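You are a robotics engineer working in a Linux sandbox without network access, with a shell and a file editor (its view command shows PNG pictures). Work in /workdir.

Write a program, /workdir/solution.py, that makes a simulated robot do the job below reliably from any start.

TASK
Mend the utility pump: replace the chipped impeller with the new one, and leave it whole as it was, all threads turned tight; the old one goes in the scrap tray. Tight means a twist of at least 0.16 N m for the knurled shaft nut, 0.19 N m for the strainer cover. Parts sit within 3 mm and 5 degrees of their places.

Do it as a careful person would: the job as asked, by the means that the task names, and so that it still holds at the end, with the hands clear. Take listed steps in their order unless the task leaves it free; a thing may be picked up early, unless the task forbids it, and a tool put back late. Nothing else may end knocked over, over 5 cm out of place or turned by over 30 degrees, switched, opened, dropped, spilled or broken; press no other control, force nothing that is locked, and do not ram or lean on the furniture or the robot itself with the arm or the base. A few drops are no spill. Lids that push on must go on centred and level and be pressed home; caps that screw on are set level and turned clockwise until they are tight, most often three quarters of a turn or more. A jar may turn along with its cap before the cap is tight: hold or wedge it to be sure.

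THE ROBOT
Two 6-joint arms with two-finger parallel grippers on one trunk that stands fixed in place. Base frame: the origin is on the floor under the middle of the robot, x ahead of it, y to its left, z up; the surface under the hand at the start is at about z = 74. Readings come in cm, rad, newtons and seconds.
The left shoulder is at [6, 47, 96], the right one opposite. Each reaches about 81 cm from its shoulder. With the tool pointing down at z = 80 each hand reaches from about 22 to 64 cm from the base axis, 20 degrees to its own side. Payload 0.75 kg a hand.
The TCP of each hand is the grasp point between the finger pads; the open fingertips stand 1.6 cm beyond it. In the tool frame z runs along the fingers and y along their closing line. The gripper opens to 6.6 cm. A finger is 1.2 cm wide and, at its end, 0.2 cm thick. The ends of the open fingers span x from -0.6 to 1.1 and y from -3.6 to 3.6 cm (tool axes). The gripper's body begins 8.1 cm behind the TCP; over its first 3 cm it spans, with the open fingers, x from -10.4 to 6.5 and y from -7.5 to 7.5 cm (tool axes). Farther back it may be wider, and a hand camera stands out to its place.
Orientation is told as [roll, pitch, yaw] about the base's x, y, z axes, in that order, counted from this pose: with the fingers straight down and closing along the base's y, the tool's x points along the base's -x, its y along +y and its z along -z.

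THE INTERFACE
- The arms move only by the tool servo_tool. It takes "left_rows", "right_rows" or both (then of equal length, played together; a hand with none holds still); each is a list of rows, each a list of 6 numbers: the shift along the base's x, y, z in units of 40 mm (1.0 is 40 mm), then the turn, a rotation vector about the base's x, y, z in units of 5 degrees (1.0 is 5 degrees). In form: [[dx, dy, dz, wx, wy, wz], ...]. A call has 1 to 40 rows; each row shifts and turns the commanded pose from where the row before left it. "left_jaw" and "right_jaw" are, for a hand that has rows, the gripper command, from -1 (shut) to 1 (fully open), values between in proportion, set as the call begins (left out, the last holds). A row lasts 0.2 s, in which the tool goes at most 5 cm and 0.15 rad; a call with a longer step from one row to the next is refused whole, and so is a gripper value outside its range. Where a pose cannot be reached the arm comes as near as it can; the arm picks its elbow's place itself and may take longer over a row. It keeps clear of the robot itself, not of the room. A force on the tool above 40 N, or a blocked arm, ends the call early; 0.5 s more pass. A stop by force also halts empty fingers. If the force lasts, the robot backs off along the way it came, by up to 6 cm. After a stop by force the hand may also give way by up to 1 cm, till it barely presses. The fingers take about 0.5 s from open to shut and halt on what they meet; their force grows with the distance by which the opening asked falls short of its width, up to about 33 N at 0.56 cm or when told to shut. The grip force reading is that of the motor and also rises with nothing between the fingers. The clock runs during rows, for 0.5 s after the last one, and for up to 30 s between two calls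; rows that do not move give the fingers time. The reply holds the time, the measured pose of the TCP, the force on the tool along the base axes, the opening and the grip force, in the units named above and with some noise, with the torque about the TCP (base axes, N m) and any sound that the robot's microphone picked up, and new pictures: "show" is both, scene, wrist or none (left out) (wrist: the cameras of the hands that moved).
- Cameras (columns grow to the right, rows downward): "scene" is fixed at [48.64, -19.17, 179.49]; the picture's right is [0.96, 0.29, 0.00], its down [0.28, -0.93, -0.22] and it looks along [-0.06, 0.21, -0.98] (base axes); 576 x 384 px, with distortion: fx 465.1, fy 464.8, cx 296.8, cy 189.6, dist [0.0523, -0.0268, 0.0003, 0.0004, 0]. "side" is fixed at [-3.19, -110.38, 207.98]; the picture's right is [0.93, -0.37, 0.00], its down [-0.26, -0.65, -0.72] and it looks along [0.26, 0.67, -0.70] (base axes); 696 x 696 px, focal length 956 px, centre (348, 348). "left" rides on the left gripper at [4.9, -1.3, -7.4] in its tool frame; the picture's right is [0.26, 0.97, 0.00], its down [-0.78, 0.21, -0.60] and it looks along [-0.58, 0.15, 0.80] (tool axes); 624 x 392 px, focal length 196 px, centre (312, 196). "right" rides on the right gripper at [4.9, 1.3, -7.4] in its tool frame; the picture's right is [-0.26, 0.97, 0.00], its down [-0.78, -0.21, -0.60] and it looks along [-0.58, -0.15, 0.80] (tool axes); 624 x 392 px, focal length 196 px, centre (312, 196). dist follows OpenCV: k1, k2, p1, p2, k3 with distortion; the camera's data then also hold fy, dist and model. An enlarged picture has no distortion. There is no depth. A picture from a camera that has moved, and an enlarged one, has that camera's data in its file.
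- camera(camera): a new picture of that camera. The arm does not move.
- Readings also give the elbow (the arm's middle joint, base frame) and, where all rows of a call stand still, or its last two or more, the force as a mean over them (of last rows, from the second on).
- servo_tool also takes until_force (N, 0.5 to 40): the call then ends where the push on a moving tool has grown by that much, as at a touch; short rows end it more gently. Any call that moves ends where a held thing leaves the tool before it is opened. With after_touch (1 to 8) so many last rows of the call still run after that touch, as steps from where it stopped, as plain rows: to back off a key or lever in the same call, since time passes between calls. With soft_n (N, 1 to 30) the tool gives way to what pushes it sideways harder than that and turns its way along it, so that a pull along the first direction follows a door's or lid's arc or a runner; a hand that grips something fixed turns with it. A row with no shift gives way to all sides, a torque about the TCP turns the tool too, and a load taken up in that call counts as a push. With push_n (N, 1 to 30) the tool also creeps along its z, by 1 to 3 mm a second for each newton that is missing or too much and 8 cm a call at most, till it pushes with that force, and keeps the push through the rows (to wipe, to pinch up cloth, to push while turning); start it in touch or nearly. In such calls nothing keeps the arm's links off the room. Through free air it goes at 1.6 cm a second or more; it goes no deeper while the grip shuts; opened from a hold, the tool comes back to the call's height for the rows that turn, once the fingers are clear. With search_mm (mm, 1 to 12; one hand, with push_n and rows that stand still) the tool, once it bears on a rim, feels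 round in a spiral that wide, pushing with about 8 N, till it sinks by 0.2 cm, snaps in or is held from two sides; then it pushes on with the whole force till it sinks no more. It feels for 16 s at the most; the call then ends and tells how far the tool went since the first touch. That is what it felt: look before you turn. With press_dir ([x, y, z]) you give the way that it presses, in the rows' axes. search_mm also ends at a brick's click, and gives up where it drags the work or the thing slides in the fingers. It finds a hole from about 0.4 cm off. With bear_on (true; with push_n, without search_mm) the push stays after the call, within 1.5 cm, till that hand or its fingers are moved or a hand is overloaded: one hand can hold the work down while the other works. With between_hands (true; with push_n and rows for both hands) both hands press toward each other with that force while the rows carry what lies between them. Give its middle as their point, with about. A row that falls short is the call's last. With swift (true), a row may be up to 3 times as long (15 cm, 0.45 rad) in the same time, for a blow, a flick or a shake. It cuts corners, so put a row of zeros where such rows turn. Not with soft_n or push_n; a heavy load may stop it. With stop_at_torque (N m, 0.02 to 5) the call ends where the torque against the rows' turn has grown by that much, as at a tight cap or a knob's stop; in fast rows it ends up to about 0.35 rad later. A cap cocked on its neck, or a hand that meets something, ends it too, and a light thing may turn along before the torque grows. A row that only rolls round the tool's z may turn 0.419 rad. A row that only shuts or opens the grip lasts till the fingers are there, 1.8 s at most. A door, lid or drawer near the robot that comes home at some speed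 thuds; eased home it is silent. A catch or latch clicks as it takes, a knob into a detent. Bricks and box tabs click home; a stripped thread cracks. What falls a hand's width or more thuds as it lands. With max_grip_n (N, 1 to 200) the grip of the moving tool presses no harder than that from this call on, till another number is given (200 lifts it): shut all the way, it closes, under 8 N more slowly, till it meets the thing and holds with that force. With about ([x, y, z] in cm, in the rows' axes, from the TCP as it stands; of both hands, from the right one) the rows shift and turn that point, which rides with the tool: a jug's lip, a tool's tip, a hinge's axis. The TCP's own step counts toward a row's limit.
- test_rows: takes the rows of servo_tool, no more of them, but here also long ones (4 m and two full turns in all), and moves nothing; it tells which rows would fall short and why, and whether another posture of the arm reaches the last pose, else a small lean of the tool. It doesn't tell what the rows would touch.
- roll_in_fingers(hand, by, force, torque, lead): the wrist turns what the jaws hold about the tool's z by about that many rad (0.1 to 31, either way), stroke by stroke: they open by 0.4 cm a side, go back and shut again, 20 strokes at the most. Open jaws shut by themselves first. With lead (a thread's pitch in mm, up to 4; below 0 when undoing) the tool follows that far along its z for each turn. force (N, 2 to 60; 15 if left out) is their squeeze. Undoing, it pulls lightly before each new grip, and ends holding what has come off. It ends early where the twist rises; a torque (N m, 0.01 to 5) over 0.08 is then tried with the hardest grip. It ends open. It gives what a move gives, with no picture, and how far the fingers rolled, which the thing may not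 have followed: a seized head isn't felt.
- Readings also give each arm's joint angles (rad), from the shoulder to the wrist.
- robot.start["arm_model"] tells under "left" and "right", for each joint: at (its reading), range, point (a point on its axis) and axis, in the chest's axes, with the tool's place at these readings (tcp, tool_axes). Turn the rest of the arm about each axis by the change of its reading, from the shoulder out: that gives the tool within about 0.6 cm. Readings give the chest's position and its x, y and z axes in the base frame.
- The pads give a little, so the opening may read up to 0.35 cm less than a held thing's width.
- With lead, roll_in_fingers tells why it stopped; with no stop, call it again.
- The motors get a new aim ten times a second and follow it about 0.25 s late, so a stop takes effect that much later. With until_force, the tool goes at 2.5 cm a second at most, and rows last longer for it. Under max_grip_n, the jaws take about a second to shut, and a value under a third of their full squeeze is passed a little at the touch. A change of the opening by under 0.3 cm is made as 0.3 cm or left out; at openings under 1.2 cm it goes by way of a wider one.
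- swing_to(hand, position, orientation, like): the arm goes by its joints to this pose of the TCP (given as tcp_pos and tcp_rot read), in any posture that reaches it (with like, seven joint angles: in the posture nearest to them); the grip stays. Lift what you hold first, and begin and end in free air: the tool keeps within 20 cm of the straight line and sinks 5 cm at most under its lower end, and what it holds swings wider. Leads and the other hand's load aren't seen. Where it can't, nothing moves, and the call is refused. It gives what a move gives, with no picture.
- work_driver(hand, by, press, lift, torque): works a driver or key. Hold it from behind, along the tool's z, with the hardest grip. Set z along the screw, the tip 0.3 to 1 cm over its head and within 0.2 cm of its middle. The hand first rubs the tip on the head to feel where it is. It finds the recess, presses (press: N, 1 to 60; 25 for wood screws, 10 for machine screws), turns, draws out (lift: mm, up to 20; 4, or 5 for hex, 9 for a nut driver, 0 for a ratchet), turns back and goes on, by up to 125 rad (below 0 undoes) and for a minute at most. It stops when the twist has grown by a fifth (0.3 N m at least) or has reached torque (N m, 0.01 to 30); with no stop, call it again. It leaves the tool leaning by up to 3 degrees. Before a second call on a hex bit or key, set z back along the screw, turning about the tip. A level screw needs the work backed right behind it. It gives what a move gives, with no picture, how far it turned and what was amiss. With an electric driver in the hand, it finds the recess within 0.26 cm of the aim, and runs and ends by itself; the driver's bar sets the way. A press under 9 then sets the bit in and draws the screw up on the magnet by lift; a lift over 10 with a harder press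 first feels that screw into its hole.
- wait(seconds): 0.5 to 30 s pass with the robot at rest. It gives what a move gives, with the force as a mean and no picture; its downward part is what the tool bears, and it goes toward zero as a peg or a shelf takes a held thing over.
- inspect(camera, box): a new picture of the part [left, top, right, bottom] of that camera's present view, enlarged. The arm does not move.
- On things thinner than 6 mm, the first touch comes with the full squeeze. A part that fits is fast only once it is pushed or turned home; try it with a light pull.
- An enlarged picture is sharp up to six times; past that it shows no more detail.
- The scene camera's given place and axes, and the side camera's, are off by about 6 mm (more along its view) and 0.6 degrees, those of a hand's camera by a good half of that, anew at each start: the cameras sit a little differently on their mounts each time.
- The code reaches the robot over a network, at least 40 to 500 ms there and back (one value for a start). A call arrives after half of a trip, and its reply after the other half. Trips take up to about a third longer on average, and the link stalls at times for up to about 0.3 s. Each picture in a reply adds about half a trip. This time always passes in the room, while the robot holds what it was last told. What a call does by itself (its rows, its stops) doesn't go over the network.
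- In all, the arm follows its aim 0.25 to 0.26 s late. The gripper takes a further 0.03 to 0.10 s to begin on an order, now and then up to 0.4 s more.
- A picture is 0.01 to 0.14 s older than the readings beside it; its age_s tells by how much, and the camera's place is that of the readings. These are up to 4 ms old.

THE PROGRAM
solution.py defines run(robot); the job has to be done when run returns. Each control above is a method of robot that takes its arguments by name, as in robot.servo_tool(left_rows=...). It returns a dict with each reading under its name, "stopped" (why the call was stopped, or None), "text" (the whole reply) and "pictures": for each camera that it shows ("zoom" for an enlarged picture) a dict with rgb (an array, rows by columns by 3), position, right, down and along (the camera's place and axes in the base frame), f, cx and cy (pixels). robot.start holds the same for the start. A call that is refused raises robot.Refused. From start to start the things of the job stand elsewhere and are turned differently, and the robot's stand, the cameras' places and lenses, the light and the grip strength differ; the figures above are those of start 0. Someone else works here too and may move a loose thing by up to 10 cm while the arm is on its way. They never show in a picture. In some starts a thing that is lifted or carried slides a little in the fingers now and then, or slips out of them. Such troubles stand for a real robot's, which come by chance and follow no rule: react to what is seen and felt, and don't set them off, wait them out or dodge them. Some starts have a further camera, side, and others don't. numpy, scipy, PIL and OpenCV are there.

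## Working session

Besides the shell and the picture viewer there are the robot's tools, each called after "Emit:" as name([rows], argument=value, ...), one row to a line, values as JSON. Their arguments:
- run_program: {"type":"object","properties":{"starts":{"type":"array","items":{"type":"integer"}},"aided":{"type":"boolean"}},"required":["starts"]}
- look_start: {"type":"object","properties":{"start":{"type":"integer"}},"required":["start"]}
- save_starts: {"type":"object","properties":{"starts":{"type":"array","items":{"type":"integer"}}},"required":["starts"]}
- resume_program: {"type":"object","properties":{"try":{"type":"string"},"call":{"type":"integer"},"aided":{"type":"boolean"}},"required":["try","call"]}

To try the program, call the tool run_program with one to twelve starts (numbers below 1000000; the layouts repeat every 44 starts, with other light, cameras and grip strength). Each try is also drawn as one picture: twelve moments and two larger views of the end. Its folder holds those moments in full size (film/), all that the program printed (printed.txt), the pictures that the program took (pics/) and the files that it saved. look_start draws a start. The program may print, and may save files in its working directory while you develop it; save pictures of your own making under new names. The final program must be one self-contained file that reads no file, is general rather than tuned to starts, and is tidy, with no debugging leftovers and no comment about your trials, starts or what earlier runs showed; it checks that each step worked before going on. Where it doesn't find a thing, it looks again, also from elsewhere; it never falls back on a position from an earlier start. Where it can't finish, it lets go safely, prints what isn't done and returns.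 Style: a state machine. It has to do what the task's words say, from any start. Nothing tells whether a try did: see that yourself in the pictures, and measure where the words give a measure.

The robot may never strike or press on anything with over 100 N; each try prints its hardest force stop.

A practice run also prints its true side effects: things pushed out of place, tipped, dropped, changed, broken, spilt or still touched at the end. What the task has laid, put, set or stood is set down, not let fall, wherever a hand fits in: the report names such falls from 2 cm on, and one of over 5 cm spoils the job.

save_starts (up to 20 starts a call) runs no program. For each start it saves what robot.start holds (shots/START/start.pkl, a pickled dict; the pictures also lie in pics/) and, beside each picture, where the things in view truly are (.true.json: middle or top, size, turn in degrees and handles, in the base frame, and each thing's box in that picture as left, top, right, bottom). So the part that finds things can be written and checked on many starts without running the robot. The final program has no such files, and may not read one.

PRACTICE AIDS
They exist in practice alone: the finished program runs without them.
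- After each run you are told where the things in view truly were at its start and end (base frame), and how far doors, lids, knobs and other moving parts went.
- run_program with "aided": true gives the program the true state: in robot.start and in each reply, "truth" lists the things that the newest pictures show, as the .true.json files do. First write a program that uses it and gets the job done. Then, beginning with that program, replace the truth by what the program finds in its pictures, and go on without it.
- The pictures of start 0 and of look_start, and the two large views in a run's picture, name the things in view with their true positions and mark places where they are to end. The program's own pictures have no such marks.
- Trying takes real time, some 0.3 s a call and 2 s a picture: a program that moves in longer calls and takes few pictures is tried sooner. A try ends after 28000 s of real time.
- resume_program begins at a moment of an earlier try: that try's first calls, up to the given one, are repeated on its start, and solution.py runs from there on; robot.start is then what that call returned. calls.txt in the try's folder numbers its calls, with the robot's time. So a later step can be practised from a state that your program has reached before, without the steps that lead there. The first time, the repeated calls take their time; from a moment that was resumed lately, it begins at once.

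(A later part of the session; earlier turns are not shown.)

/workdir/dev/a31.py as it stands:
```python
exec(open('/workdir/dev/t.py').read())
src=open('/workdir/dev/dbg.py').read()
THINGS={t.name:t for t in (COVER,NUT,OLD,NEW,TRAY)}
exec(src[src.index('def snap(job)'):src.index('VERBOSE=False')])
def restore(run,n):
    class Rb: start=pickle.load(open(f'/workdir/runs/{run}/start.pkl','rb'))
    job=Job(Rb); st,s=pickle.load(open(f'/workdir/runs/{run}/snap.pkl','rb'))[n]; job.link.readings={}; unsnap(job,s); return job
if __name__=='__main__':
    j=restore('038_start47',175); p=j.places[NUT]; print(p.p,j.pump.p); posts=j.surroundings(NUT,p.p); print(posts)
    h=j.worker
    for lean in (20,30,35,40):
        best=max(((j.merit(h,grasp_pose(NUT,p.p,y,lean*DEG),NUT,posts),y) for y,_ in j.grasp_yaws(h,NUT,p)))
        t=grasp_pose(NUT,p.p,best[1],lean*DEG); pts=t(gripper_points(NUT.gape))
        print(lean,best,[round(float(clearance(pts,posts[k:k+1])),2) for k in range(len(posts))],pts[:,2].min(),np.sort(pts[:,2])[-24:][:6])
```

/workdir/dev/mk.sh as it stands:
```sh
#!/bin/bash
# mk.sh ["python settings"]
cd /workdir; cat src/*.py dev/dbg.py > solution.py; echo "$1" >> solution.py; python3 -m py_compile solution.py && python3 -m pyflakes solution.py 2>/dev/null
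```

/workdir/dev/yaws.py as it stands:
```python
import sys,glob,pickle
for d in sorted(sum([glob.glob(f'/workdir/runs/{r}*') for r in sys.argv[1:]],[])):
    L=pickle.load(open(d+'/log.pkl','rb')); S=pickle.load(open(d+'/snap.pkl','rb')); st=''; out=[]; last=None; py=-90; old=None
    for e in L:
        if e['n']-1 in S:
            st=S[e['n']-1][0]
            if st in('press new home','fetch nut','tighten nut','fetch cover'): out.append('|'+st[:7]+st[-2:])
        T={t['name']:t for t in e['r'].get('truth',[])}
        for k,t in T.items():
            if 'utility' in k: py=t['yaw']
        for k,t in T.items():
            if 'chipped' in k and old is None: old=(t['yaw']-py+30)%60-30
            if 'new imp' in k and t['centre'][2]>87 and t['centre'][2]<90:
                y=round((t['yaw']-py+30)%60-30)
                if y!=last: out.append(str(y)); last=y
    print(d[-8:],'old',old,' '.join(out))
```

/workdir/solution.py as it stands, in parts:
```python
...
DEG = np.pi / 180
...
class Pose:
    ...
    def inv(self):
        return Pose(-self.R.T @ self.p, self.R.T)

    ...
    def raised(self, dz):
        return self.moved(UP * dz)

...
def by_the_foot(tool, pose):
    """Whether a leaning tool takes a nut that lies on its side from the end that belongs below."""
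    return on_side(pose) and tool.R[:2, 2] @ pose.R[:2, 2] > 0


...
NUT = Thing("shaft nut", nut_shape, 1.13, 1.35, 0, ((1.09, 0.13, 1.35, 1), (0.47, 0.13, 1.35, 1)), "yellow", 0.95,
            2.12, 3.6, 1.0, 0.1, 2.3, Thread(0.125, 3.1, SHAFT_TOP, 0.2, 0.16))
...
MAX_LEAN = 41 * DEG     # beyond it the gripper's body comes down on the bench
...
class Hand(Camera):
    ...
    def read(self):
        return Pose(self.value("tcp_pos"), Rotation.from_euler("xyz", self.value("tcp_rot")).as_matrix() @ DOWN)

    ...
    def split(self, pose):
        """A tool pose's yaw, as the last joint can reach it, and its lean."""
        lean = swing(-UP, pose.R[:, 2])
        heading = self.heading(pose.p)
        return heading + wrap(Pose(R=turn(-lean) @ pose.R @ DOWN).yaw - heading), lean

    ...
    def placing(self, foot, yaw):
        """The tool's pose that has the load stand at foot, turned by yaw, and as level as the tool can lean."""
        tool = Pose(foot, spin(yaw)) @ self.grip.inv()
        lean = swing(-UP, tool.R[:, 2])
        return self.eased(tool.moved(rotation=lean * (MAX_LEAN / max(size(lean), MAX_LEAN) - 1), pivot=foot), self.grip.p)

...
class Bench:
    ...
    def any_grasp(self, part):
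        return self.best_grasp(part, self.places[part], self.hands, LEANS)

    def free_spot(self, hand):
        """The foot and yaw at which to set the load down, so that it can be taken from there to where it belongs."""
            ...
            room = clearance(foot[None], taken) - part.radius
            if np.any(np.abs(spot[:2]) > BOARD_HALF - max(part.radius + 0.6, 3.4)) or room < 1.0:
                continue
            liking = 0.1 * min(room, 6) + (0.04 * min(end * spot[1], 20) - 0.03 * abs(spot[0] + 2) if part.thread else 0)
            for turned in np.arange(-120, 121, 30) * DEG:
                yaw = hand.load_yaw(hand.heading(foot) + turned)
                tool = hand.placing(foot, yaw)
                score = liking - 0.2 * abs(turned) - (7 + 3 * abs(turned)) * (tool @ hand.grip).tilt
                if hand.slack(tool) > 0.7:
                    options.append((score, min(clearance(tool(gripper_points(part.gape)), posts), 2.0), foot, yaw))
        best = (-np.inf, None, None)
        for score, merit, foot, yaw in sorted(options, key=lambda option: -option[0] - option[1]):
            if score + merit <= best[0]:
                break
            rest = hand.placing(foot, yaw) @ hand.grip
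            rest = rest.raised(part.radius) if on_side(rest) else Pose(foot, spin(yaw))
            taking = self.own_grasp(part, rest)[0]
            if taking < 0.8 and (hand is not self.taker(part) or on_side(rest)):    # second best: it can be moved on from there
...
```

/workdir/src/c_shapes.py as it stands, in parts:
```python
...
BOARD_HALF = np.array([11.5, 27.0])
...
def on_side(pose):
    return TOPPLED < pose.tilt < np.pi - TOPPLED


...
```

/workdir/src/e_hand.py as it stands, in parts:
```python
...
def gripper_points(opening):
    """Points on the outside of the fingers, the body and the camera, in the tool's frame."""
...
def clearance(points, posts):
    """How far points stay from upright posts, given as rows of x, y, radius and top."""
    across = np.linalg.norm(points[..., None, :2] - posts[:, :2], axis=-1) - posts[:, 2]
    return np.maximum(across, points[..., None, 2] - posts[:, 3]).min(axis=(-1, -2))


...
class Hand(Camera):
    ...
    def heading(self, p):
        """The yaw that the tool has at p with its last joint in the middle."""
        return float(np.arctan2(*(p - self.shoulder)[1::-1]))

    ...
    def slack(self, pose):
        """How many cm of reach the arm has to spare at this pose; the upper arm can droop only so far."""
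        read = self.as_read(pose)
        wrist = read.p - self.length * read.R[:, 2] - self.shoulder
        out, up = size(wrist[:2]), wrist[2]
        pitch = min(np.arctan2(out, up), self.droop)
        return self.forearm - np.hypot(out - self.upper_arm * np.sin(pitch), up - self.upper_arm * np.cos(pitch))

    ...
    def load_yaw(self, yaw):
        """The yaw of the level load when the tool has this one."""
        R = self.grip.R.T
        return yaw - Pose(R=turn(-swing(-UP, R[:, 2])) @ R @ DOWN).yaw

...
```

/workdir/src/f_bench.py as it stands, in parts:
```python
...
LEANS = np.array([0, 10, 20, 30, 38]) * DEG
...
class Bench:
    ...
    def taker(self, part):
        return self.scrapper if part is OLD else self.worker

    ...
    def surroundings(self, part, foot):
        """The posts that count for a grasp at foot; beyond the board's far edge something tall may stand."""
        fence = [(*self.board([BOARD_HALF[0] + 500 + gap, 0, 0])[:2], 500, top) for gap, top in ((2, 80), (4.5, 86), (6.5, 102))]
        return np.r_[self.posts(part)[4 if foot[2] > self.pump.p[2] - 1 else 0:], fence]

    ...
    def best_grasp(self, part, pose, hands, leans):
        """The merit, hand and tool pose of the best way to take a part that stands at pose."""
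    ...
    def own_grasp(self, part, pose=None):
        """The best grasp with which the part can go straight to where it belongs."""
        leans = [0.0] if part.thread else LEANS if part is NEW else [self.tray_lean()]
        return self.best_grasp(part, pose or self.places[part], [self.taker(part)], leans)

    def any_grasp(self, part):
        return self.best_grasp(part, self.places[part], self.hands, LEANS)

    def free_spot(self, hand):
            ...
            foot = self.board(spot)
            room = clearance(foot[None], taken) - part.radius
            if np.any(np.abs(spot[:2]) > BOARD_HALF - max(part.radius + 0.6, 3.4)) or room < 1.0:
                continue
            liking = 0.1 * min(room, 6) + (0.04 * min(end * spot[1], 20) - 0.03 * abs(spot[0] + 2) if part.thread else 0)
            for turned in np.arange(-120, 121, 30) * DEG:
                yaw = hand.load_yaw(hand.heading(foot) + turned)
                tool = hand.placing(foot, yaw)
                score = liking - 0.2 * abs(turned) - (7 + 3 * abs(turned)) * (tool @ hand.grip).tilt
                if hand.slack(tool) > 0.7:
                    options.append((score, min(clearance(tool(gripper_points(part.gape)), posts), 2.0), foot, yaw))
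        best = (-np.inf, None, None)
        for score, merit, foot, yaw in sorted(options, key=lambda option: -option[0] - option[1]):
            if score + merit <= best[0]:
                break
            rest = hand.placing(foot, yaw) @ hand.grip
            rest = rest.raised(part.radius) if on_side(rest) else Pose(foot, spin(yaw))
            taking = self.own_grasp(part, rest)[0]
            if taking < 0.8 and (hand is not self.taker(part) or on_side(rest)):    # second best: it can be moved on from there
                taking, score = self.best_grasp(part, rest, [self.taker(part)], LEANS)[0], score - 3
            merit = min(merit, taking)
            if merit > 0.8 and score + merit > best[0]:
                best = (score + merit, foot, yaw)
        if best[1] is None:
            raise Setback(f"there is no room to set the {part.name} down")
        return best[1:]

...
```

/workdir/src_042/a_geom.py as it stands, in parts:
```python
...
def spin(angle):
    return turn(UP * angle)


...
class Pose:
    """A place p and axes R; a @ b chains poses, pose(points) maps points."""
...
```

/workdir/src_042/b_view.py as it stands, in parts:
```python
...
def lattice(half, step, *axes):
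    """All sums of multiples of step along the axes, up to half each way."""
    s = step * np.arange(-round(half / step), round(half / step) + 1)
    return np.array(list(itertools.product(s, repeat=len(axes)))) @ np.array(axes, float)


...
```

```bash
cd /workdir && cat > /tmp/t1.py <<'EOF'
__name__='x'; exec(open('/workdir/dev/a31.py').read())
import time
for n in (574,729,882):
    j=restore('048_start55',n); print(j.places[NUT].p,j.places[NUT].tilt/DEG, j.pump.p, {k.name:v.p for k,v in j.places.items()})
    m,h,tool=j.any_grasp(NUT); print(m,h.name,np.array(h.split(tool)[0])/DEG,h.split(tool)[1]/DEG)
    h.load,h.grip=NUT,tool.inv()@j.places[NUT]
    t=time.time(); foot,yaw=j.free_spot(h); t2=h.placing(foot,yaw); rest=(t2@h.grip).raised(1.13)
    print(' spot',foot,h.split(t2)[0]/DEG,h.split(t2)[1]/DEG,rest.tilt/DEG,time.time()-t)
    h.load=None; j.places[NUT]=rest
    m,h,tool=j.any_grasp(NUT); print(' ',m,h.name,np.array(h.split(tool)[0])/DEG,h.split(tool)[1]/DEG,by_the_foot(tool,rest))
    h.load,h.grip=NUT,tool.inv()@j.places[NUT]
    t=time.time(); foot,yaw=j.free_spot(h); t2=h.placing(foot,yaw); rest=(t2@h.grip)
    print(' spot',foot,h.split(t2)[0]/DEG,h.split(t2)[1]/DEG,rest.tilt/DEG,time.time()-t)
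EOF
python3 /tmp/t1.py; tail -2 solution.py; python3 -m pyflakes --version
```

```text
[39.677 35.751 76.902] 179.99999914622634 [49.714 13.721 87.135] {'strainer cover': array([46.092, 33.689, 75.4  ]), 'new impeller': array([49.654, 13.67 , 88.235]), 'scrap tray': array([ 66.985, -26.552,  73.86 ]), 'shaft nut': array([39.677, 35.751, 76.902]), 'chipped impeller': array([ 67.286, -26.767,  74.634])}
2.0 left -18.47142159434737 [-12.04  -36.042   0.   ]
 spot [39.549 -4.266 75.4  ] -105.56633911080966 [  9.873 -34.928   0.   ] 116.45481249355797 0.6170530319213867
  1.3721232446632357 left -128.25206276849465 [-29.841  23.527   0.   ] False
 spot [39.884 27.733 75.4  ] -119.62707725594957 [ 35.64  -20.268   0.   ] 37.454812493557945 0.23944807052612305
[39.811 35.711 76.895] 180.0 [49.721 13.634 87.143] {'strainer cover': array([46.092, 33.689, 75.4  ]), 'new impeller': array([49.654, 13.67 , 88.235]), 'scrap tray': array([ 66.985, -26.552,  73.86 ]), 'shaft nut': array([39.811, 35.711, 76.895]), 'chipped impeller': array([ 67.286, -26.767,  74.634])}
2.0 left -18.464013617726483 [-12.035 -36.044   0.   ]
 spot [39.549 -4.266 75.4  ] -105.57799372077106 [  9.9   -34.909   0.   ] 116.44274339021985 0.6153163909912109
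  1.3754050966773654 left -128.2345642002783 [-29.848  23.518   0.   ] False
 spot [39.884 27.733 75.4  ] -119.62707725594957 [ 35.64  -20.268   0.   ] 37.44274339021963 0.2437269687652588
[40.078 35.747 76.781] 180.0 [49.693 13.683 87.224] {'strainer cover': array([46.115, 33.68 , 75.4  ]), 'new impeller': array([49.672, 13.661, 88.235]), 'scrap tray': array([ 66.985, -26.552,  73.86 ]), 'shaft nut': array([40.078, 35.747, 76.781]), 'chipped impeller': array([ 67.296, -26.78 ,  74.634])}
1.8806568820156278 left -18.275399486838324 [-11.916 -36.083   0.   ]
 spot [39.564 -4.273 75.4  ] -105.54179684937793 [  9.84  -34.954   0.   ] 116.47217404463471 0.6079697608947754
  1.5212644759550855 left -128.26964672000753 [-29.834  23.536   0.   ] False
 spot [39.905 27.725 75.4  ] -119.62141307918762 [ 35.642 -20.265   0.   ] 37.472174044634556 0.23860549926757812
        save(); pickle.dump(robot.start,open('start.pkl','wb'))
RESUME=('047_start55',501)
python3.13: No module named pyflakes
```

```bash
cd /workdir && cat > /tmp/e1.py <<'EOF'
import sys; sys.path.insert(0,'dev'); from ed import *
sub('b','''                score = liking - 0.2 * abs(turned) - (7 + 3 * abs(turned)) * (tool @ hand.grip).tilt
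''','''                tilt = (tool @ hand.grip).tilt
                score = liking - 7 * tilt - abs(turned) * min(0.2 + 3 * tilt, 1.0)
''')
EOF
python3 /tmp/e1.py; sh dev/mk.sh "RESUME=('047_start55',501)"; python3 /tmp/t1.py
```

```text
[39.677 35.751 76.902] 179.99999914622634 [49.714 13.721 87.135] {'strainer cover': array([46.092, 33.689, 75.4  ]), 'new impeller': array([49.654, 13.67 , 88.235]), 'scrap tray': array([ 66.985, -26.552,  73.86 ]), 'shaft nut': array([39.677, 35.751, 76.902]), 'chipped impeller': array([ 67.286, -26.767,  74.634])}
2.0 left -18.47142159434737 [-12.04  -36.042   0.   ]
 spot [39.549 -4.266 75.4  ] -105.56633911080966 [  9.873 -34.928   0.   ] 116.45481249355797 0.6818180084228516
  1.3721232446632357 left -128.25206276849465 [-29.841  23.527   0.   ] False
 spot [39.884 27.733 75.4  ] -119.62707725594957 [ 35.64  -20.268   0.   ] 37.454812493557945 0.24861693382263184
[39.811 35.711 76.895] 180.0 [49.721 13.634 87.143] {'strainer cover': array([46.092, 33.689, 75.4  ]), 'new impeller': array([49.654, 13.67 , 88.235]), 'scrap tray': array([ 66.985, -26.552,  73.86 ]), 'shaft nut': array([39.811, 35.711, 76.895]), 'chipped impeller': array([ 67.286, -26.767,  74.634])}
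2.0 left -18.464013617726483 [-12.035 -36.044   0.   ]
 spot [39.549 -4.266 75.4  ] -105.57799372077106 [  9.9   -34.909   0.   ] 116.44274339021985 0.6956210136413574
  1.3754050966773654 left -128.2345642002783 [-29.848  23.518   0.   ] False
 spot [39.884 27.733 75.4  ] -119.62707725594957 [ 35.64  -20.268   0.   ] 37.44274339021963 0.2435464859008789
[40.078 35.747 76.781] 180.0 [49.693 13.683 87.224] {'strainer cover': array([46.115, 33.68 , 75.4  ]), 'new impeller': array([49.672, 13.661, 88.235]), 'scrap tray': array([ 66.985, -26.552,  73.86 ]), 'shaft nut': array([40.078, 35.747, 76.781]), 'chipped impeller': array([ 67.296, -26.78 ,  74.634])}
1.8806568820156278 left -18.275399486838324 [-11.916 -36.083   0.   ]
 spot [39.564 -4.273 75.4  ] -105.54179684937793 [  9.84  -34.954   0.   ] 116.47217404463471 0.6718950271606445
  1.5212644759550855 left -128.26964672000753 [-29.834  23.536   0.   ] False
 spot [39.905 27.725 75.4  ] -119.62141307918762 [ 35.642 -20.265   0.   ] 37.472174044634556 0.24322056770324707
```

```bash
cd /workdir && cat > /tmp/t2.py <<'EOF'
__name__='x'; exec(open('/workdir/dev/a31.py').read())
j=restore('048_start55',574); print(j.board.p)
m,h,tool=j.any_grasp(NUT); h.load,h.grip=NUT,tool.inv()@j.places[NUT]
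part=NUT; posts=j.surroundings(part,j.board.p); taken=np.r_[posts,[(*s[:2],3.8,100) for s in j.uneven]]
for spot in lattice(24,2,*np.eye(3)[:2]):
    foot=j.board(spot); room=clearance(foot[None],taken)-part.radius
    if np.any(np.abs(spot[:2])>BOARD_HALF-3.4) or room<1: continue
    for turned in np.arange(-150,151,30)*DEG:
        yaw=h.load_yaw(h.heading(foot)+turned); t=h.placing(foot,yaw); rest=t@h.grip
        m=clearance(t(gripper_points(part.gape)),posts)
        if h.slack(t)>0.7 and m>0.8 and rest.tilt<112*DEG:
            r=rest.raised(1.13); a=j.best_grasp(part,r,[h],LEANS)[0]; b=j.best_grasp(part,r,j.hands,LEANS)[0]
            if b>0.3: print(foot.round(0),round(turned/DEG),round(rest.tilt/DEG),round(m,1),round(a,1),round(b,1))
EOF
python3 /tmp/t2.py | head -50
```

```text
[47.737 13.65  75.4  ]
[40. -8. 75.] -150 101 9.6 0.0 2.0
[40. -8. 75.] -120 99 13.1 0.0 2.0
[40. -8. 75.] 90 99 5.7 -3.6 2.0
[40. -8. 75.] 120 100 3.5 0.0 2.0
[40. -8. 75.] 150 101 4.0 0.0 2.0
[40. -6. 75.] -150 101 8.1 0.0 2.0
[40. -6. 75.] -120 101 12.0 0.0 1.0
[40. -6. 75.] 90 100 3.4 -2.1 2.0
[40. -6. 75.] 120 101 1.6 0.0 2.0
[40. -6. 75.] 150 101 2.8 0.0 2.0
[40. -4. 75.] -150 101 6.8 0.0 2.0
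[40. -4. 75.] 90 101 1.1 -0.7 2.0
[40. -4. 75.] 150 101 1.8 0.0 2.0
[42. -8. 75.] -150 101 8.6 0.0 2.0
[42. -8. 75.] -120 97 11.8 -0.7 1.1
[42. -8. 75.] 120 97 2.6 -0.4 2.0
[42. -8. 75.] 150 101 3.0 0.0 2.0
[42. -6. 75.] -150 101 7.0 0.0 2.0
[42. -6. 75.] 90 100 3.4 -3.1 2.0
[42. -6. 75.] 120 101 0.9 0.0 2.0
[42. -6. 75.] 150 101 1.5 0.0 2.0
[44. -8. 75.] -150 101 7.8 0.0 2.0
[44. -8. 75.] 120 94 2.0 -1.4 2.0
[44. -8. 75.] 150 101 2.1 0.0 2.0
[44. -6. 75.] -150 101 6.1 0.0 1.1
[44. -6. 75.] 90 99 2.6 -4.1 2.0
[46. -8. 75.] -150 101 7.1 0.0 0.9
[46. -8. 75.] 120 90 1.9 -2.4 2.0
[46. -8. 75.] 150 101 1.4 0.0 2.0
[48. -8. 75.] 150 101 1.1 0.0 2.0
[50. -8. 75.] 150 99 1.1 -0.3 2.0
[52. -8. 75.] 150 91 1.6 -1.5 2.0
```

```bash
cd /workdir && cat > /tmp/e1.py <<'EOF'
import sys; sys.path.insert(0,'dev'); from ed import *
sub('b','''            rest = hand.placing(foot, yaw) @ hand.grip
            rest = rest.raised(part.radius) if on_side(rest) else Pose(foot, spin(yaw))
            taking = self.own_grasp(part, rest)[0]
            if taking < 0.8 and (hand is not self.taker(part) or on_side(rest)):    # second best: it can be moved on from there
                taking, score = self.best_grasp(part, rest, [self.taker(part)], LEANS)[0], score - 3
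''','''            rest, level = hand.placing(foot, yaw) @ hand.grip, Pose(foot, spin(yaw))
            taking = self.any_grasp(part, rest.raised(part.radius))[0] if on_side(rest) else self.own_grasp(part, level)[0]
            if taking < 0.8 and hand is not self.taker(part) and not on_side(rest):     # the taker can move it on from there
                taking, score = self.best_grasp(part, level, [self.taker(part)], LEANS)[0], score - 3
''')
sub('b','''    def any_grasp(self, part):
        return self.best_grasp(part, self.places[part], self.hands, LEANS)
''','''    def any_grasp(self, part, pose=None):
        return self.best_grasp(part, pose or self.places[part], self.hands, LEANS)
''')
EOF
python3 /tmp/e1.py; sh dev/mk.sh "RESUME=('047_start55',501)"; python3 /tmp/t1.py | head -5
```

```text
[39.677 35.751 76.902] 179.99999914622634 [49.714 13.721 87.135] {'strainer cover': array([46.092, 33.689, 75.4  ]), 'new impeller': array([49.654, 13.67 , 88.235]), 'scrap tray': array([ 66.985, -26.552,  73.86 ]), 'shaft nut': array([39.677, 35.751, 76.902]), 'chipped impeller': array([ 67.286, -26.767,  74.634])}
2.0 left -18.47142159434737 [-12.04  -36.042   0.   ]
 spot [45.506 -8.328 75.4  ] 58.08836315886862 [-53.954   8.105   0.   ] 89.79915541942889 0.2459266185760498
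  2.0 right 67.32223802372326 [ 35.062 -14.651   0.   ] False
 spot [45.506 -8.328 75.4  ] -45.63075985155524 [29.309 28.67  -0.   ] 10.799155419428926 1.3794662952423096
```

Emit:
resume_program(try="047_start55", call=501, aided=true)

```text
start 55: the program ran to its end; ended at 1455 s after 448 calls; force stops 0; side effects: none; picture: runs/049_start55/film.png
truly, at the start (base frame, cm): new impeller middle [41.0, 2.5, 76.9], turned -90.0 degrees; strainer cover middle [48.5, 15.0, 90.3], turned -90.0 degrees; scrap tray inside top [66.1, -24.7, 74.4], turned -95.0 degrees; utility pump middle [50.0, 15.0, 83.0], turned -90.0 degrees; pump repair board middle [46.5, 15.0, 75.5], turned -90.0 degrees
truly, at the end (base frame, cm): new impeller middle [48.4, 15.1, 88.9], turned -35.0 degrees; knurled shaft nut middle [48.4, 15.1, 90.1], turned -99.0 degrees; strainer cover middle [48.4, 15.1, 90.3], turned 166.0 degrees; chipped impeller middle [65.9, -23.3, 75.1], turned 134.0 degrees; scrap tray inside top [66.1, -24.7, 74.4], turned -95.0 degrees; utility pump middle [49.9, 15.1, 83.0], turned -90.0 degrees
start nut: the shaft nut hasn't caught its thread.
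start nut: the shaft nut meets no thread: it is the wrong way up.
fetch nut: the shaft nut has to be taken anew.
re-lay nut: something is in the way of the shaft nut.
fetch nut: the shaft nut has to be taken anew.
fetch nut: the shaft nut has to be taken anew.
[947 t1450 r937] withdraw
```

```bash
cd /workdir && grep -n -E "STATE|SETBACK|free_spot|grab|let_go|lower|STOP" runs/049_start55/trace.txt | cut -c1-200 | head -50; python3 dev/yaws.py 049_start55 | head -20;  python3 dev/yaws.py 047_start55 | head
```

```text
1:501 t0 STATE start nut real 0
11:511 t721    lower [3] 0.94 l [49.63 13.74 93.57] y120 [ 1.7 -0.5] F[ 1. -2.  3.] Mz0.06 w2.17 | [48.4, 14.9, 92.2] [91.6, 92.8] y-10.0 t179
14:514 t724    lower [2] 0.20 l [49.6  13.92 92.72] y120 [ 1.8 -0.3] F[ 2. -3.  3.] Mz0.09 w2.17 | [48.4, 15.1, 91.3] [90.7, 92.0] y-10.0 t179
15:519 t730    lower [5] -0.32 l [49.69 13.82 92.  ] y120 [ 1.3 -0.7] F[ 5. -4.  8.] Mz0.03 w2.17 | [48.5, 15.0, 90.6] [90.0, 91.3] y-10.0 t179
21:524 t746 SETBACK the shaft nut hasn't caught its thread
22:524 t746 STATE fetch nut real 79
25:525 t746 STATE start nut real 80
34:536 t766    lower [2] 1.05 l [49.63 13.84 93.55] y120 [2.4 0.2] F[11. -8.  1.] Mz-0.15 w2.17 | [48.4, 15.1, 92.3] [91.7, 92.9] y-9.0 t178
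37:541 t771    lower [4] 0.21 l [49.65 13.78 92.65] y120 [ 2.  -0.1] F[ 9. -5.  1.] Mz-0.09 w2.17 | [48.4, 15.0, 91.4] [90.8, 92.0] y-10.0 t179
38:550 t781    lower [9] -0.83 l [49.67 13.82 91.41] y120 [ 1.4 -1. ] F[ 6. -5.  7.] Mz-0.11 w2.17 | [48.5, 15.0, 90.2] [89.5, 90.8] y-10.0 t179
42:553 t786    free_spot [0] ([39.97 35.73 75.4 ], -0.85)  
49:569 t808    lower [10] -0.32 l [39.89 35.68 77.11] y-20 [-1.4 -0.4] F[-11.   2.  15.] Mz0.05 w2.17 | [38.3, 37.0, 76.0] [75.4, 76.6] y-150.0 t180
50:570 t812    let_go [1]  l [39.61 35.89 80.89] y-20 [-1.2  0.5] F[-0. -1. -6.] Mz0.09 w3.57 
51:570 t812 SETBACK the shaft nut meets no thread: it is the wrong way up
52:570 t812 STATE fetch nut real 166
57:575 t815 SETBACK the shaft nut has to be taken anew
58:575 t815 STATE re-lay nut real 171
71:591 t835    grab [1] True l [39.73 35.66 78.01] y-19 [-13.3 -35.5] F[-4.  1.  3.] Mz0.02 w2.17 | [38.3, 37.0, 76.0] [75.4, 76.7] y-150.0 t179
72:592 t836    free_spot [0] ([45.51 -8.33 75.4 ], 0.63)  
82:605 t856    lower [3] 3.71 l [45.67 -8.27 79.62] y54 [-55.6   8.4] F[ 4. -7.  5.] Mz0.13 w2.17 | [44.1, -8.6, 79.1] [77.6, 80.6] y-24.0 t91
83:607 t859 SETBACK something is in the way of the shaft nut
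84:607 t859 STATE re-lay nut real 222
85:607 t859    free_spot [0] ([39.53 -6.27 75.4 ], 0.08)  
94:627 t883    lower [11] 1.19 l [40.19 -5.73 77.25] y23 [-40.7  24.2] F[-0.  1.  6.] Mz-0.05 w2.12 | [38.0, -5.8, 76.5] [75.2, 77.9] y-63.0 t91
95:628 t886    let_go [1]  l [39.93 -5.3  80.24] y23 [-39.2  24.8] F[ 12. -10.  -7.] Mz0.04 w3.6 
96:628 t886 STATE fetch nut real 260
107:640 t898 SETBACK the shaft nut has to be taken anew
108:640 t898 STATE re-lay nut real 275
127:664 t927    grab [1] True r [38.07 -7.53 77.64] y33 [ 21.1 -32.2] F[3. 3. 2.] Mz0.18 w2.17 | [37.9, -5.8, 76.5] [75.1, 77.9] y-55.0 t90
128:666 t930    free_spot [0] ([39.67  7.73 75.4 ], 2.92)  
135:686 t958    lower [13] 0.14 r [38.7   8.11 76.75] y174 [  6.4 -47.7] F[3. 9. 5.] Mz-0.13 w2.17 | [39.1, 9.4, 76.4] [75.5, 77.2] y165.0 t10
136:687 t961    let_go [1]  r [38.27  7.62 79.55] y174 [  5.4 -46.3] F[ 5. 19. -7.] Mz-0.06 w3.57 
137:687 t961 STATE fetch nut real 349
145:695 t976 SETBACK the shaft nut has to be taken anew
146:695 t976 STATE re-lay nut real 360
159:712 t996    grab [1] True l [39.71  8.11 77.25] y11 [  6.1 -29.1] F[-5.  6.  3.] Mz0.02 w2.15 | [39.0, 9.6, 76.0] [75.4, 76.6] y165.0 t0
160:714 t999    free_spot [0] ([39.97 35.73 75.4 ], -0.51)  
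167:728 t1018    lower [9] -0.07 l [39.57 35.73 77.33] y-19 [-10.2 -29.1] F[-8.  1. 10.] Mz-0.17 w2.15 | [38.7, 37.1, 76.0] [75.4, 76.6] y134.0 t1
168:729 t1021    let_go [1]  l [39.21 36.03 81.19] y-19 [ -9.6 -28. ] F[ 1.  2. -6.] Mz-0.08 w3.65 
169:729 t1021 STATE fetch nut real 408
192:756 t1057    grab [1] True l [40.23 35.68 77.46] y-18 [-0.1 -0.3] F[ 1. -1.  4.] Mz-0.1 w2.09 | [38.8, 37.1, 76.0] [75.4, 76.6] y130.0 t0
195:758 t1059 STATE start nut real 439
205:767 t1073    lower [2] 1.25 l [50.   13.47 94.08] y119 [3.5 2.1] F[-0.  0.  3.] Mz-0.13 w2.09 | [48.5, 14.9, 92.5] [91.9, 93.1] y-95.0 t0
208:769 t1074    lower [1] 0.37 l [49.89 13.54 93.21] y119 [3.7 2.3] F[ 5. -4.  1.] Mz-0.12 w2.09 | [48.4, 15.0, 91.6] [91.0, 92.2] y-95.0 t1
209:774 t1080    lower [5] -0.15 l [49.96 13.5  92.5 ] y119 [3.3 1.9] F[10. -6.  9.] Mz-0.06 w2.09 | [48.4, 15.0, 90.9] [90.3, 91.5] y-95.0 t0
215:779 t1095    let_go [1]  l [49.84 13.8  93.92] y-193 [3.6 3.7] F[-6.  4. -5.] Mz0.13 w3.6 
217:780 t1098 STATE tighten nut real 493
227:790 t1109    grab [1] True l [49.76 13.82 92.31] y120 [0.3 0. ] F[ 9. -7.  1.] Mz-0.02 w2.15 | [48.4, 15.0, 90.8] [90.2, 91.4] y-48.0 t0
229:792 t1125    let_go [1]  l [49.63 13.97 93.72] y-194 [0.1 1.4] F[-3.  2. -4.] Mz0.02 w3.6 
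235:799 t1136    grab [1] True l [49.74 13.88 92.16] y120 [-0.3 -0.8] F[ 4. -4.  5.] Mz-0.18 w2.17 | [48.4, 15.1, 90.7] [90.1, 91.3] y-11.0 t0
_start55 old -16.0 4 -5 |fetch nut |fetch nut |fetch nut |fetch nut |fetch nut |tightenut |fetch cer
_start55 old 0.0 1 0 1 |press nme 0 -2 -4 -2 1 |fetch nut |fetch nut |fetch nut |fetch nut 0 |fetch nut |fetch nut
```

```bash
cd /workdir && cat > /tmp/e1.py <<'EOF'
import sys; sys.path.insert(0,'dev'); from ed import *
sub('b','''                if hand.slack(tool) > 0.7:
''','''                if hand.slack(tool) > 0.7 and np.pi - tool.tilt < MAX_LEAN + 5 * DEG:
''')
EOF
python3 /tmp/e1.py; sh dev/mk.sh; python3 /tmp/t1.py | head -5; tail -c 300 solution.py
```

```text
[39.677 35.751 76.902] 179.99999914622634 [49.714 13.721 87.135] {'strainer cover': array([46.092, 33.689, 75.4  ]), 'new impeller': array([49.654, 13.67 , 88.235]), 'scrap tray': array([ 66.985, -26.552,  73.86 ]), 'shaft nut': array([39.677, 35.751, 76.902]), 'chipped impeller': array([ 67.286, -26.767,  74.634])}
2.0 left -18.47142159434737 [-12.04  -36.042   0.   ]
 spot [41.507 -8.286 75.4  ] 60.229757112603046 [-42.24   15.825   0.   ] 97.21953691057563 0.30805468559265137
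  2.0 right 63.7478436492535 [ 34.081 -16.808   0.   ] False
 spot [45.506 -8.328 75.4  ] -45.63075985155525 [29.309 28.67  -0.   ] 18.21953691057579 1.4938278198242188
,'rb'))[n]
        job=Job(robot); job.link.readings=now; unsnap(job,s); job.setbacks.clear()
        while state not in('done','give up'): state=step(job,state)
    except Exception: print(traceback.format_exc()[-1200:])
    finally:
        save(); pickle.dump(robot.start,open('start.pkl','wb'))
```

Emit:
run_program(starts=[133,134,135,137,138,139,146,147,148,149,150,151])

```text
start 133: the program ran to its end; ended at 1106 s after 628 calls; force stops 0; side effects: none; picture: runs/050_start133/film.png
truly, at the start (base frame, cm): new impeller middle [36.0, -2.5, 76.9], turned -90.0 degrees; strainer cover middle [43.5, 10.0, 90.3], turned -90.0 degrees; scrap tray inside top [67.3, -25.1, 74.4], turned -90.0 degrees; utility pump middle [45.0, 10.0, 83.0], turned -90.0 degrees; pump repair board middle [41.5, 10.0, 75.5], turned -90.0 degrees; leaflet middle [65.6, 4.4, 87.3], turned -93.0 degrees
truly, at the end (base frame, cm): new impeller middle [43.4, 10.1, 88.9], turned -89.0 degrees; strainer cover middle [43.3, 10.1, 90.3], turned 4.0 degrees; chipped impeller middle [67.1, -24.9, 75.1], turned 139.0 degrees; scrap tray inside top [66.9, -25.3, 74.4], turned -89.0 degrees
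[626 t1101 r1477] withdraw
The new impeller is in, nut and cover are tight, and the old impeller lies in the scrap tray.

start 134: the program ran to its end; ended at 1027 s after 528 calls; force stops 0; side effects: none; picture: runs/050_start134/film.png
truly, at the start (base frame, cm): new impeller middle [31.0, -2.5, 76.9], turned -90.0 degrees; strainer cover middle [38.5, 10.0, 90.3], turned -90.0 degrees; scrap tray inside top [62.6, -31.4, 74.4], turned -85.0 degrees; utility pump middle [40.0, 10.0, 83.0], turned -90.0 degrees; pump repair board middle [36.5, 10.0, 75.5], turned -90.0 degrees; leaflet middle [60.7, 3.1, 87.3], turned -88.0 degrees
truly, at the end (base frame, cm): new impeller middle [38.4, 10.1, 88.9], turned -29.0 degrees; strainer cover middle [38.3, 10.1, 90.3], turned 6.0 degrees; chipped impeller middle [62.4, -31.4, 75.1], turned 138.0 degrees; scrap tray inside top [62.1, -31.5, 74.4], turned -85.0 degrees; utility pump middle [39.8, 10.1, 83.0], turned -90.0 degrees
[526 t1022 r1267] withdraw
The new impeller is in, nut and cover are tight, and the old impeller lies in the scrap tray.

start 135: the program ran to its end; ended at 1146 s after 854 calls; force stops 0; side effects: none; picture: runs/050_start135/film.png
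truly, at the start (base frame, cm): new impeller middle [31.0, -2.5, 76.9], turned -90.0 degrees; strainer cover middle [38.5, 10.0, 90.3], turned -90.0 degrees; scrap tray inside top [53.2, -29.8, 74.4], turned -101.0 degrees; utility pump middle [40.0, 10.0, 83.0], turned -90.0 degrees; pump repair board middle [36.5, 10.0, 75.5], turned -90.0 degrees; leaflet middle [64.6, 11.7, 87.3], turned -102.0 degrees; scrap tray middle [53.2, -29.8, 75.3], turned -101.0 degrees
truly, at the end (base frame, cm): new impeller middle [38.4, 10.1, 88.9], turned -28.0 degrees; knurled shaft nut middle [28.5, 21.9, 76.0], turned 140.0 degrees; strainer cover middle [34.1, 32.4, 78.5], turned 40.0 degrees; chipped impeller middle [53.8, -29.1, 75.1], turned 139.0 degrees; scrap tray inside top [53.2, -29.8, 74.4], turned -101.0 degrees; scrap tray middle [53.2, -29.8, 75.3], turned -101.0 degrees; utility pump middle [39.9, 10.1, 83.0], turned -90.0 degrees
park nut: the shaft nut has left the fingers.
park nut: the shaft nut isn't where it was.
park nut: the shaft nut isn't where it was.
start nut: the shaft nut meets no thread: it is the wrong way up.
fetch nut: the shaft nut has to be taken anew.
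re-lay nut: the fingers didn't get the shaft nut.
re-lay nut: the fingers didn't get the shaft nut.
re-lay nut: the fingers didn't get the shaft nut.
re-lay nut: the fingers didn't get the shaft nut.
re-lay nut: the fingers didn't get the shaft nut.
re-lay nut: the fingers didn't get the shaft nut.
re-lay nut: the fingers didn't get the shaft nut.
re-lay nut: the fingers didn't get the shaft nut.
Not done: re-lay nut, fetch nut, start nut, tighten nut, fetch cover, start cover, tighten cover.

start 137: the program ran to its end; ended at 1445 s after 754 calls; force stops 0; side effects: none; picture: runs/050_start137/film.png
truly, at the start (base frame, cm): new impeller middle [36.0, 7.5, 76.9], turned -90.0 degrees; strainer cover middle [43.5, 20.0, 90.3], turned -90.0 degrees; scrap tray inside top [54.1, -21.5, 74.4], turned -56.0 degrees; utility pump middle [45.0, 20.0, 83.0], turned -90.0 degrees; pump repair board middle [41.5, 20.0, 75.5], turned -90.0 degrees; scrap tray middle [54.1, -21.5, 75.3], turned -56.0 degrees
truly, at the end (base frame, cm): new impeller middle [43.4, 20.1, 88.9], turned -30.0 degrees; strainer cover middle [43.4, 20.1, 90.3], turned 1.0 degrees; chipped impeller middle [54.1, -21.6, 75.1], turned 148.0 degrees; scrap tray inside top [54.0, -21.5, 74.4], turned -56.0 degrees; utility pump middle [44.9, 20.1, 83.0], turned -90.0 degrees; pump repair board middle [41.5, 20.0, 75.5], turned -90.0 degrees
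start nut: the shaft nut has left the fingers.
start nut: the shaft nut meets no thread: it is the wrong way up.
fetch nut: the shaft nut has to be taken anew.
fetch nut: the shaft nut has to be taken anew.
re-lay nut: the shaft nut has left the fingers.
[752 t1439 r1743] withdraw
The new impeller is in, nut and cover are tight, and the old impeller lies in the scrap tray.

start 138: the program ran to its end; ended at 920 s after 517 calls; force stops 0; side effects: none; picture: runs/050_start138/film.png
truly, at the start (base frame, cm): new impeller middle [36.0, -2.5, 76.9], turned -90.0 degrees; strainer cover middle [43.5, 10.0, 90.3], turned -90.0 degrees; scrap tray inside top [53.9, -39.1, 74.4], turned -89.0 degrees; utility pump middle [45.0, 10.0, 83.0], turned -90.0 degrees; pump repair board middle [41.5, 10.0, 75.5], turned -90.0 degrees; scrap tray middle [53.9, -39.1, 75.3], turned -89.0 degrees
truly, at the end (base frame, cm): new impeller middle [43.4, 10.1, 88.9], turned -90.0 degrees; strainer cover middle [43.4, 10.1, 90.3], turned 7.0 degrees; chipped impeller middle [54.5, -39.1, 75.1], turned 131.0 degrees; scrap tray inside top [53.9, -39.1, 74.4], turned -89.0 degrees; scrap tray middle [53.9, -39.1, 75.3], turned -89.0 degrees; utility pump middle [44.9, 10.1, 83.0], turned -90.0 degrees
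[515 t915 r1152] withdraw
The new impeller is in, nut and cover are tight, and the old impeller lies in the scrap tray.

start 139: the program ran to its end; ended at 936 s after 538 calls; force stops 0; side effects: none; picture: runs/050_start139/film.png
truly, at the start (base frame, cm): new impeller middle [36.0, 7.5, 76.9], turned -90.0 degrees; strainer cover middle [43.5, 20.0, 90.3], turned -90.0 degrees; scrap tray inside top [65.9, -15.4, 74.4], turned -68.0 degrees; utility pump middle [45.0, 20.0, 83.0], turned -90.0 degrees; pump repair board middle [41.5, 20.0, 75.5], turned -90.0 degrees
truly, at the end (base frame, cm): new impeller middle [43.4, 20.0, 88.9], turned 31.0 degrees; strainer cover middle [43.4, 20.0, 90.3], turned 3.0 degrees; chipped impeller middle [66.2, -14.9, 75.1], turned -150.0 degrees; scrap tray inside top [65.6, -15.5, 74.4], turned -69.0 degrees; utility pump middle [44.9, 20.0, 83.0], turned -90.0 degrees; pump repair board middle [41.5, 20.0, 75.5], turned -90.0 degrees
[536 t931 r1176] withdraw
The new impeller is in, nut and cover are tight, and the old impeller lies in the scrap tray.

start 146: the program ran to its end; ended at 966 s after 530 calls; force stops 0; side effects: none; picture: runs/050_start146/film.png
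truly, at the start (base frame, cm): new impeller middle [31.0, -7.5, 76.9], turned -90.0 degrees; strainer cover middle [38.5, 5.0, 90.3], turned -90.0 degrees; scrap tray inside top [48.0, -36.0, 74.4], turned -128.0 degrees; utility pump middle [40.0, 5.0, 83.0], turned -90.0 degrees; pump repair board middle [36.5, 5.0, 75.5], turned -90.0 degrees; leaflet middle [68.3, 5.9, 87.3], turned -87.0 degrees
truly, at the end (base frame, cm): new impeller middle [38.4, 5.1, 88.9], turned -29.0 degrees; strainer cover middle [38.3, 5.1, 90.3], turned 5.0 degrees; chipped impeller middle [48.2, -35.7, 75.1], turned 134.0 degrees; scrap tray inside top [47.7, -36.1, 74.4], turned -129.0 degrees; scrap tray middle [47.7, -36.1, 75.3], turned -129.0 degrees
[528 t960 r1214] withdraw
The new impeller is in, nut and cover are tight, and the old impeller lies in the scrap tray.

start 147: the program ran to its end; ended at 151 s after 85 calls; force stops 0; side effects: none; picture: runs/050_start147/film.png
truly, at the start (base frame, cm): new impeller middle [36.0, -2.5, 76.9], turned -90.0 degrees; strainer cover middle [43.5, 10.0, 90.3], turned -90.0 degrees; scrap tray inside top [57.8, -32.2, 74.4], turned -66.0 degrees; utility pump middle [45.0, 10.0, 83.0], turned -90.0 degrees; pump repair board middle [41.5, 10.0, 75.5], turned -90.0 degrees
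truly, at the end (base frame, cm): new impeller middle [36.0, -2.5, 76.9], turned -90.0 degrees; strainer cover middle [43.5, 10.0, 90.3], turned -90.0 degrees; scrap tray inside top [57.8, -32.2, 74.4], turned -66.0 degrees; scrap tray middle [57.8, -32.2, 75.3], turned -66.0 degrees
unscrew cover: the strainer cover isn't to be seen on the pump.
unscrew cover: the strainer cover isn't to be seen on the pump.
unscrew cover: the strainer cover isn't to be seen on the pump.
unscrew cover: the strainer cover isn't to be seen on the pump.
unscrew cover: the strainer cover isn't to be seen on the pump.
unscrew cover: the strainer cover isn't to be seen on the pump.
unscrew cover: the strainer cover isn't to be seen on the pump.
unscrew cover: the strainer cover isn't to be seen on the pump.
Not done: unscrew cover, park cover, unscrew nut, park nut, pull old, pass old on, fetch old, scrap old, check tray, fetch new, slip new on, press new home, fetch nut, start nut, tighten nut, fetch cover, start cover, tighten cover.

start 148: the program ran to its end; ended at 1006 s after 529 calls; force stops 0; side effects: none; picture: runs/050_start148/film.png
truly, at the start (base frame, cm): new impeller middle [36.0, 2.5, 76.9], turned -90.0 degrees; strainer cover middle [43.5, 15.0, 90.3], turned -90.0 degrees; scrap tray inside top [64.9, -31.3, 74.4], turned -96.0 degrees; utility pump middle [45.0, 15.0, 83.0], turned -90.0 degrees; pump repair board middle [41.5, 15.0, 75.5], turned -90.0 degrees
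truly, at the end (base frame, cm): new impeller middle [43.4, 15.1, 88.9], turned -29.0 degrees; strainer cover middle [43.3, 15.1, 90.3], turned 3.0 degrees; chipped impeller middle [64.6, -31.5, 75.1], turned 134.0 degrees; scrap tray inside top [64.5, -31.4, 74.4], turned -97.0 degrees; utility pump middle [44.8, 15.1, 83.0], turned -90.0 degrees
[527 t1001 r1288] withdraw
The new impeller is in, nut and cover are tight, and the old impeller lies in the scrap tray.

start 149: the program ran to its end; ended at 1010 s after 556 calls; force stops 0; side effects: none; picture: runs/050_start149/film.png
truly, at the start (base frame, cm): new impeller middle [36.0, 2.5, 76.9], turned -90.0 degrees; strainer cover middle [43.5, 15.0, 90.3], turned -90.0 degrees; scrap tray inside top [66.0, -32.1, 74.4], turned -86.0 degrees; utility pump middle [45.0, 15.0, 83.0], turned -90.0 degrees; pump repair board middle [41.5, 15.0, 75.5], turned -90.0 degrees; leaflet middle [69.0, 14.8, 87.3], turned -98.0 degrees
truly, at the end (base frame, cm): new impeller middle [43.4, 15.1, 88.9], turned -29.0 degrees; strainer cover middle [43.4, 15.1, 90.3], turned -13.0 degrees; chipped impeller middle [66.1, -31.8, 75.1], turned 136.0 degrees; scrap tray inside top [65.6, -32.2, 74.4], turned -85.0 degrees; utility pump middle [44.9, 15.1, 83.0], turned -90.0 degrees; pump repair board middle [41.5, 15.0, 75.5], turned -90.0 degrees
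fetch nut: the shaft nut has left the fingers.
[554 t1005 r1338] withdraw
The new impeller is in, nut and cover are tight, and the old impeller lies in the scrap tray.

start 150: the program ran to its end; ended at 900 s after 545 calls; force stops 0; side effects: none; picture: runs/050_start150/film.png
truly, at the start (base frame, cm): new impeller middle [41.0, 2.5, 76.9], turned -90.0 degrees; strainer cover middle [48.5, 15.0, 90.3], turned -90.0 degrees; scrap tray inside top [55.1, -33.8, 74.4], turned -106.0 degrees; utility pump middle [50.0, 15.0, 83.0], turned -90.0 degrees; pump repair board middle [46.5, 15.0, 75.5], turned -90.0 degrees
truly, at the end (base frame, cm): new impeller middle [48.4, 15.1, 88.9], turned -29.0 degrees; strainer cover middle [48.4, 15.1, 90.3], turned 7.0 degrees; chipped impeller middle [55.5, -33.3, 75.1], turned 137.0 degrees; scrap tray inside top [55.0, -33.8, 74.4], turned -105.0 degrees; scrap tray middle [55.0, -33.8, 75.3], turned -105.0 degrees; utility pump middle [49.9, 15.1, 83.0], turned -90.0 degrees
[543 t895 r1241] withdraw
The new impeller is in, nut and cover are tight, and the old impeller lies in the scrap tray.

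start 151: the program ran to its end; ended at 856 s after 530 calls; force stops 0; side effects: none; picture: runs/050_start151/film.png
truly, at the start (base frame, cm): new impeller middle [31.0, -7.5, 76.9], turned -90.0 degrees; strainer cover middle [38.5, 5.0, 90.3], turned -90.0 degrees; scrap tray inside top [46.1, -32.5, 74.4], turned -111.0 degrees; utility pump middle [40.0, 5.0, 83.0], turned -90.0 degrees; pump repair board middle [36.5, 5.0, 75.5], turned -90.0 degrees; scrap tray middle [46.1, -32.5, 75.3], turned -111.0 degrees
truly, at the end (base frame, cm): new impeller middle [38.4, 5.1, 88.9], turned -89.0 degrees; strainer cover middle [38.4, 5.1, 90.3], turned 8.0 degrees; chipped impeller middle [46.1, -32.3, 75.1], turned 142.0 degrees; scrap tray inside top [45.8, -32.6, 74.4], turned -111.0 degrees; scrap tray middle [45.8, -32.6, 75.3], turned -111.0 degrees
[528 t851 r1100] withdraw
The new impeller is in, nut and cover are tight, and the old impeller lies in the scrap tray.
```

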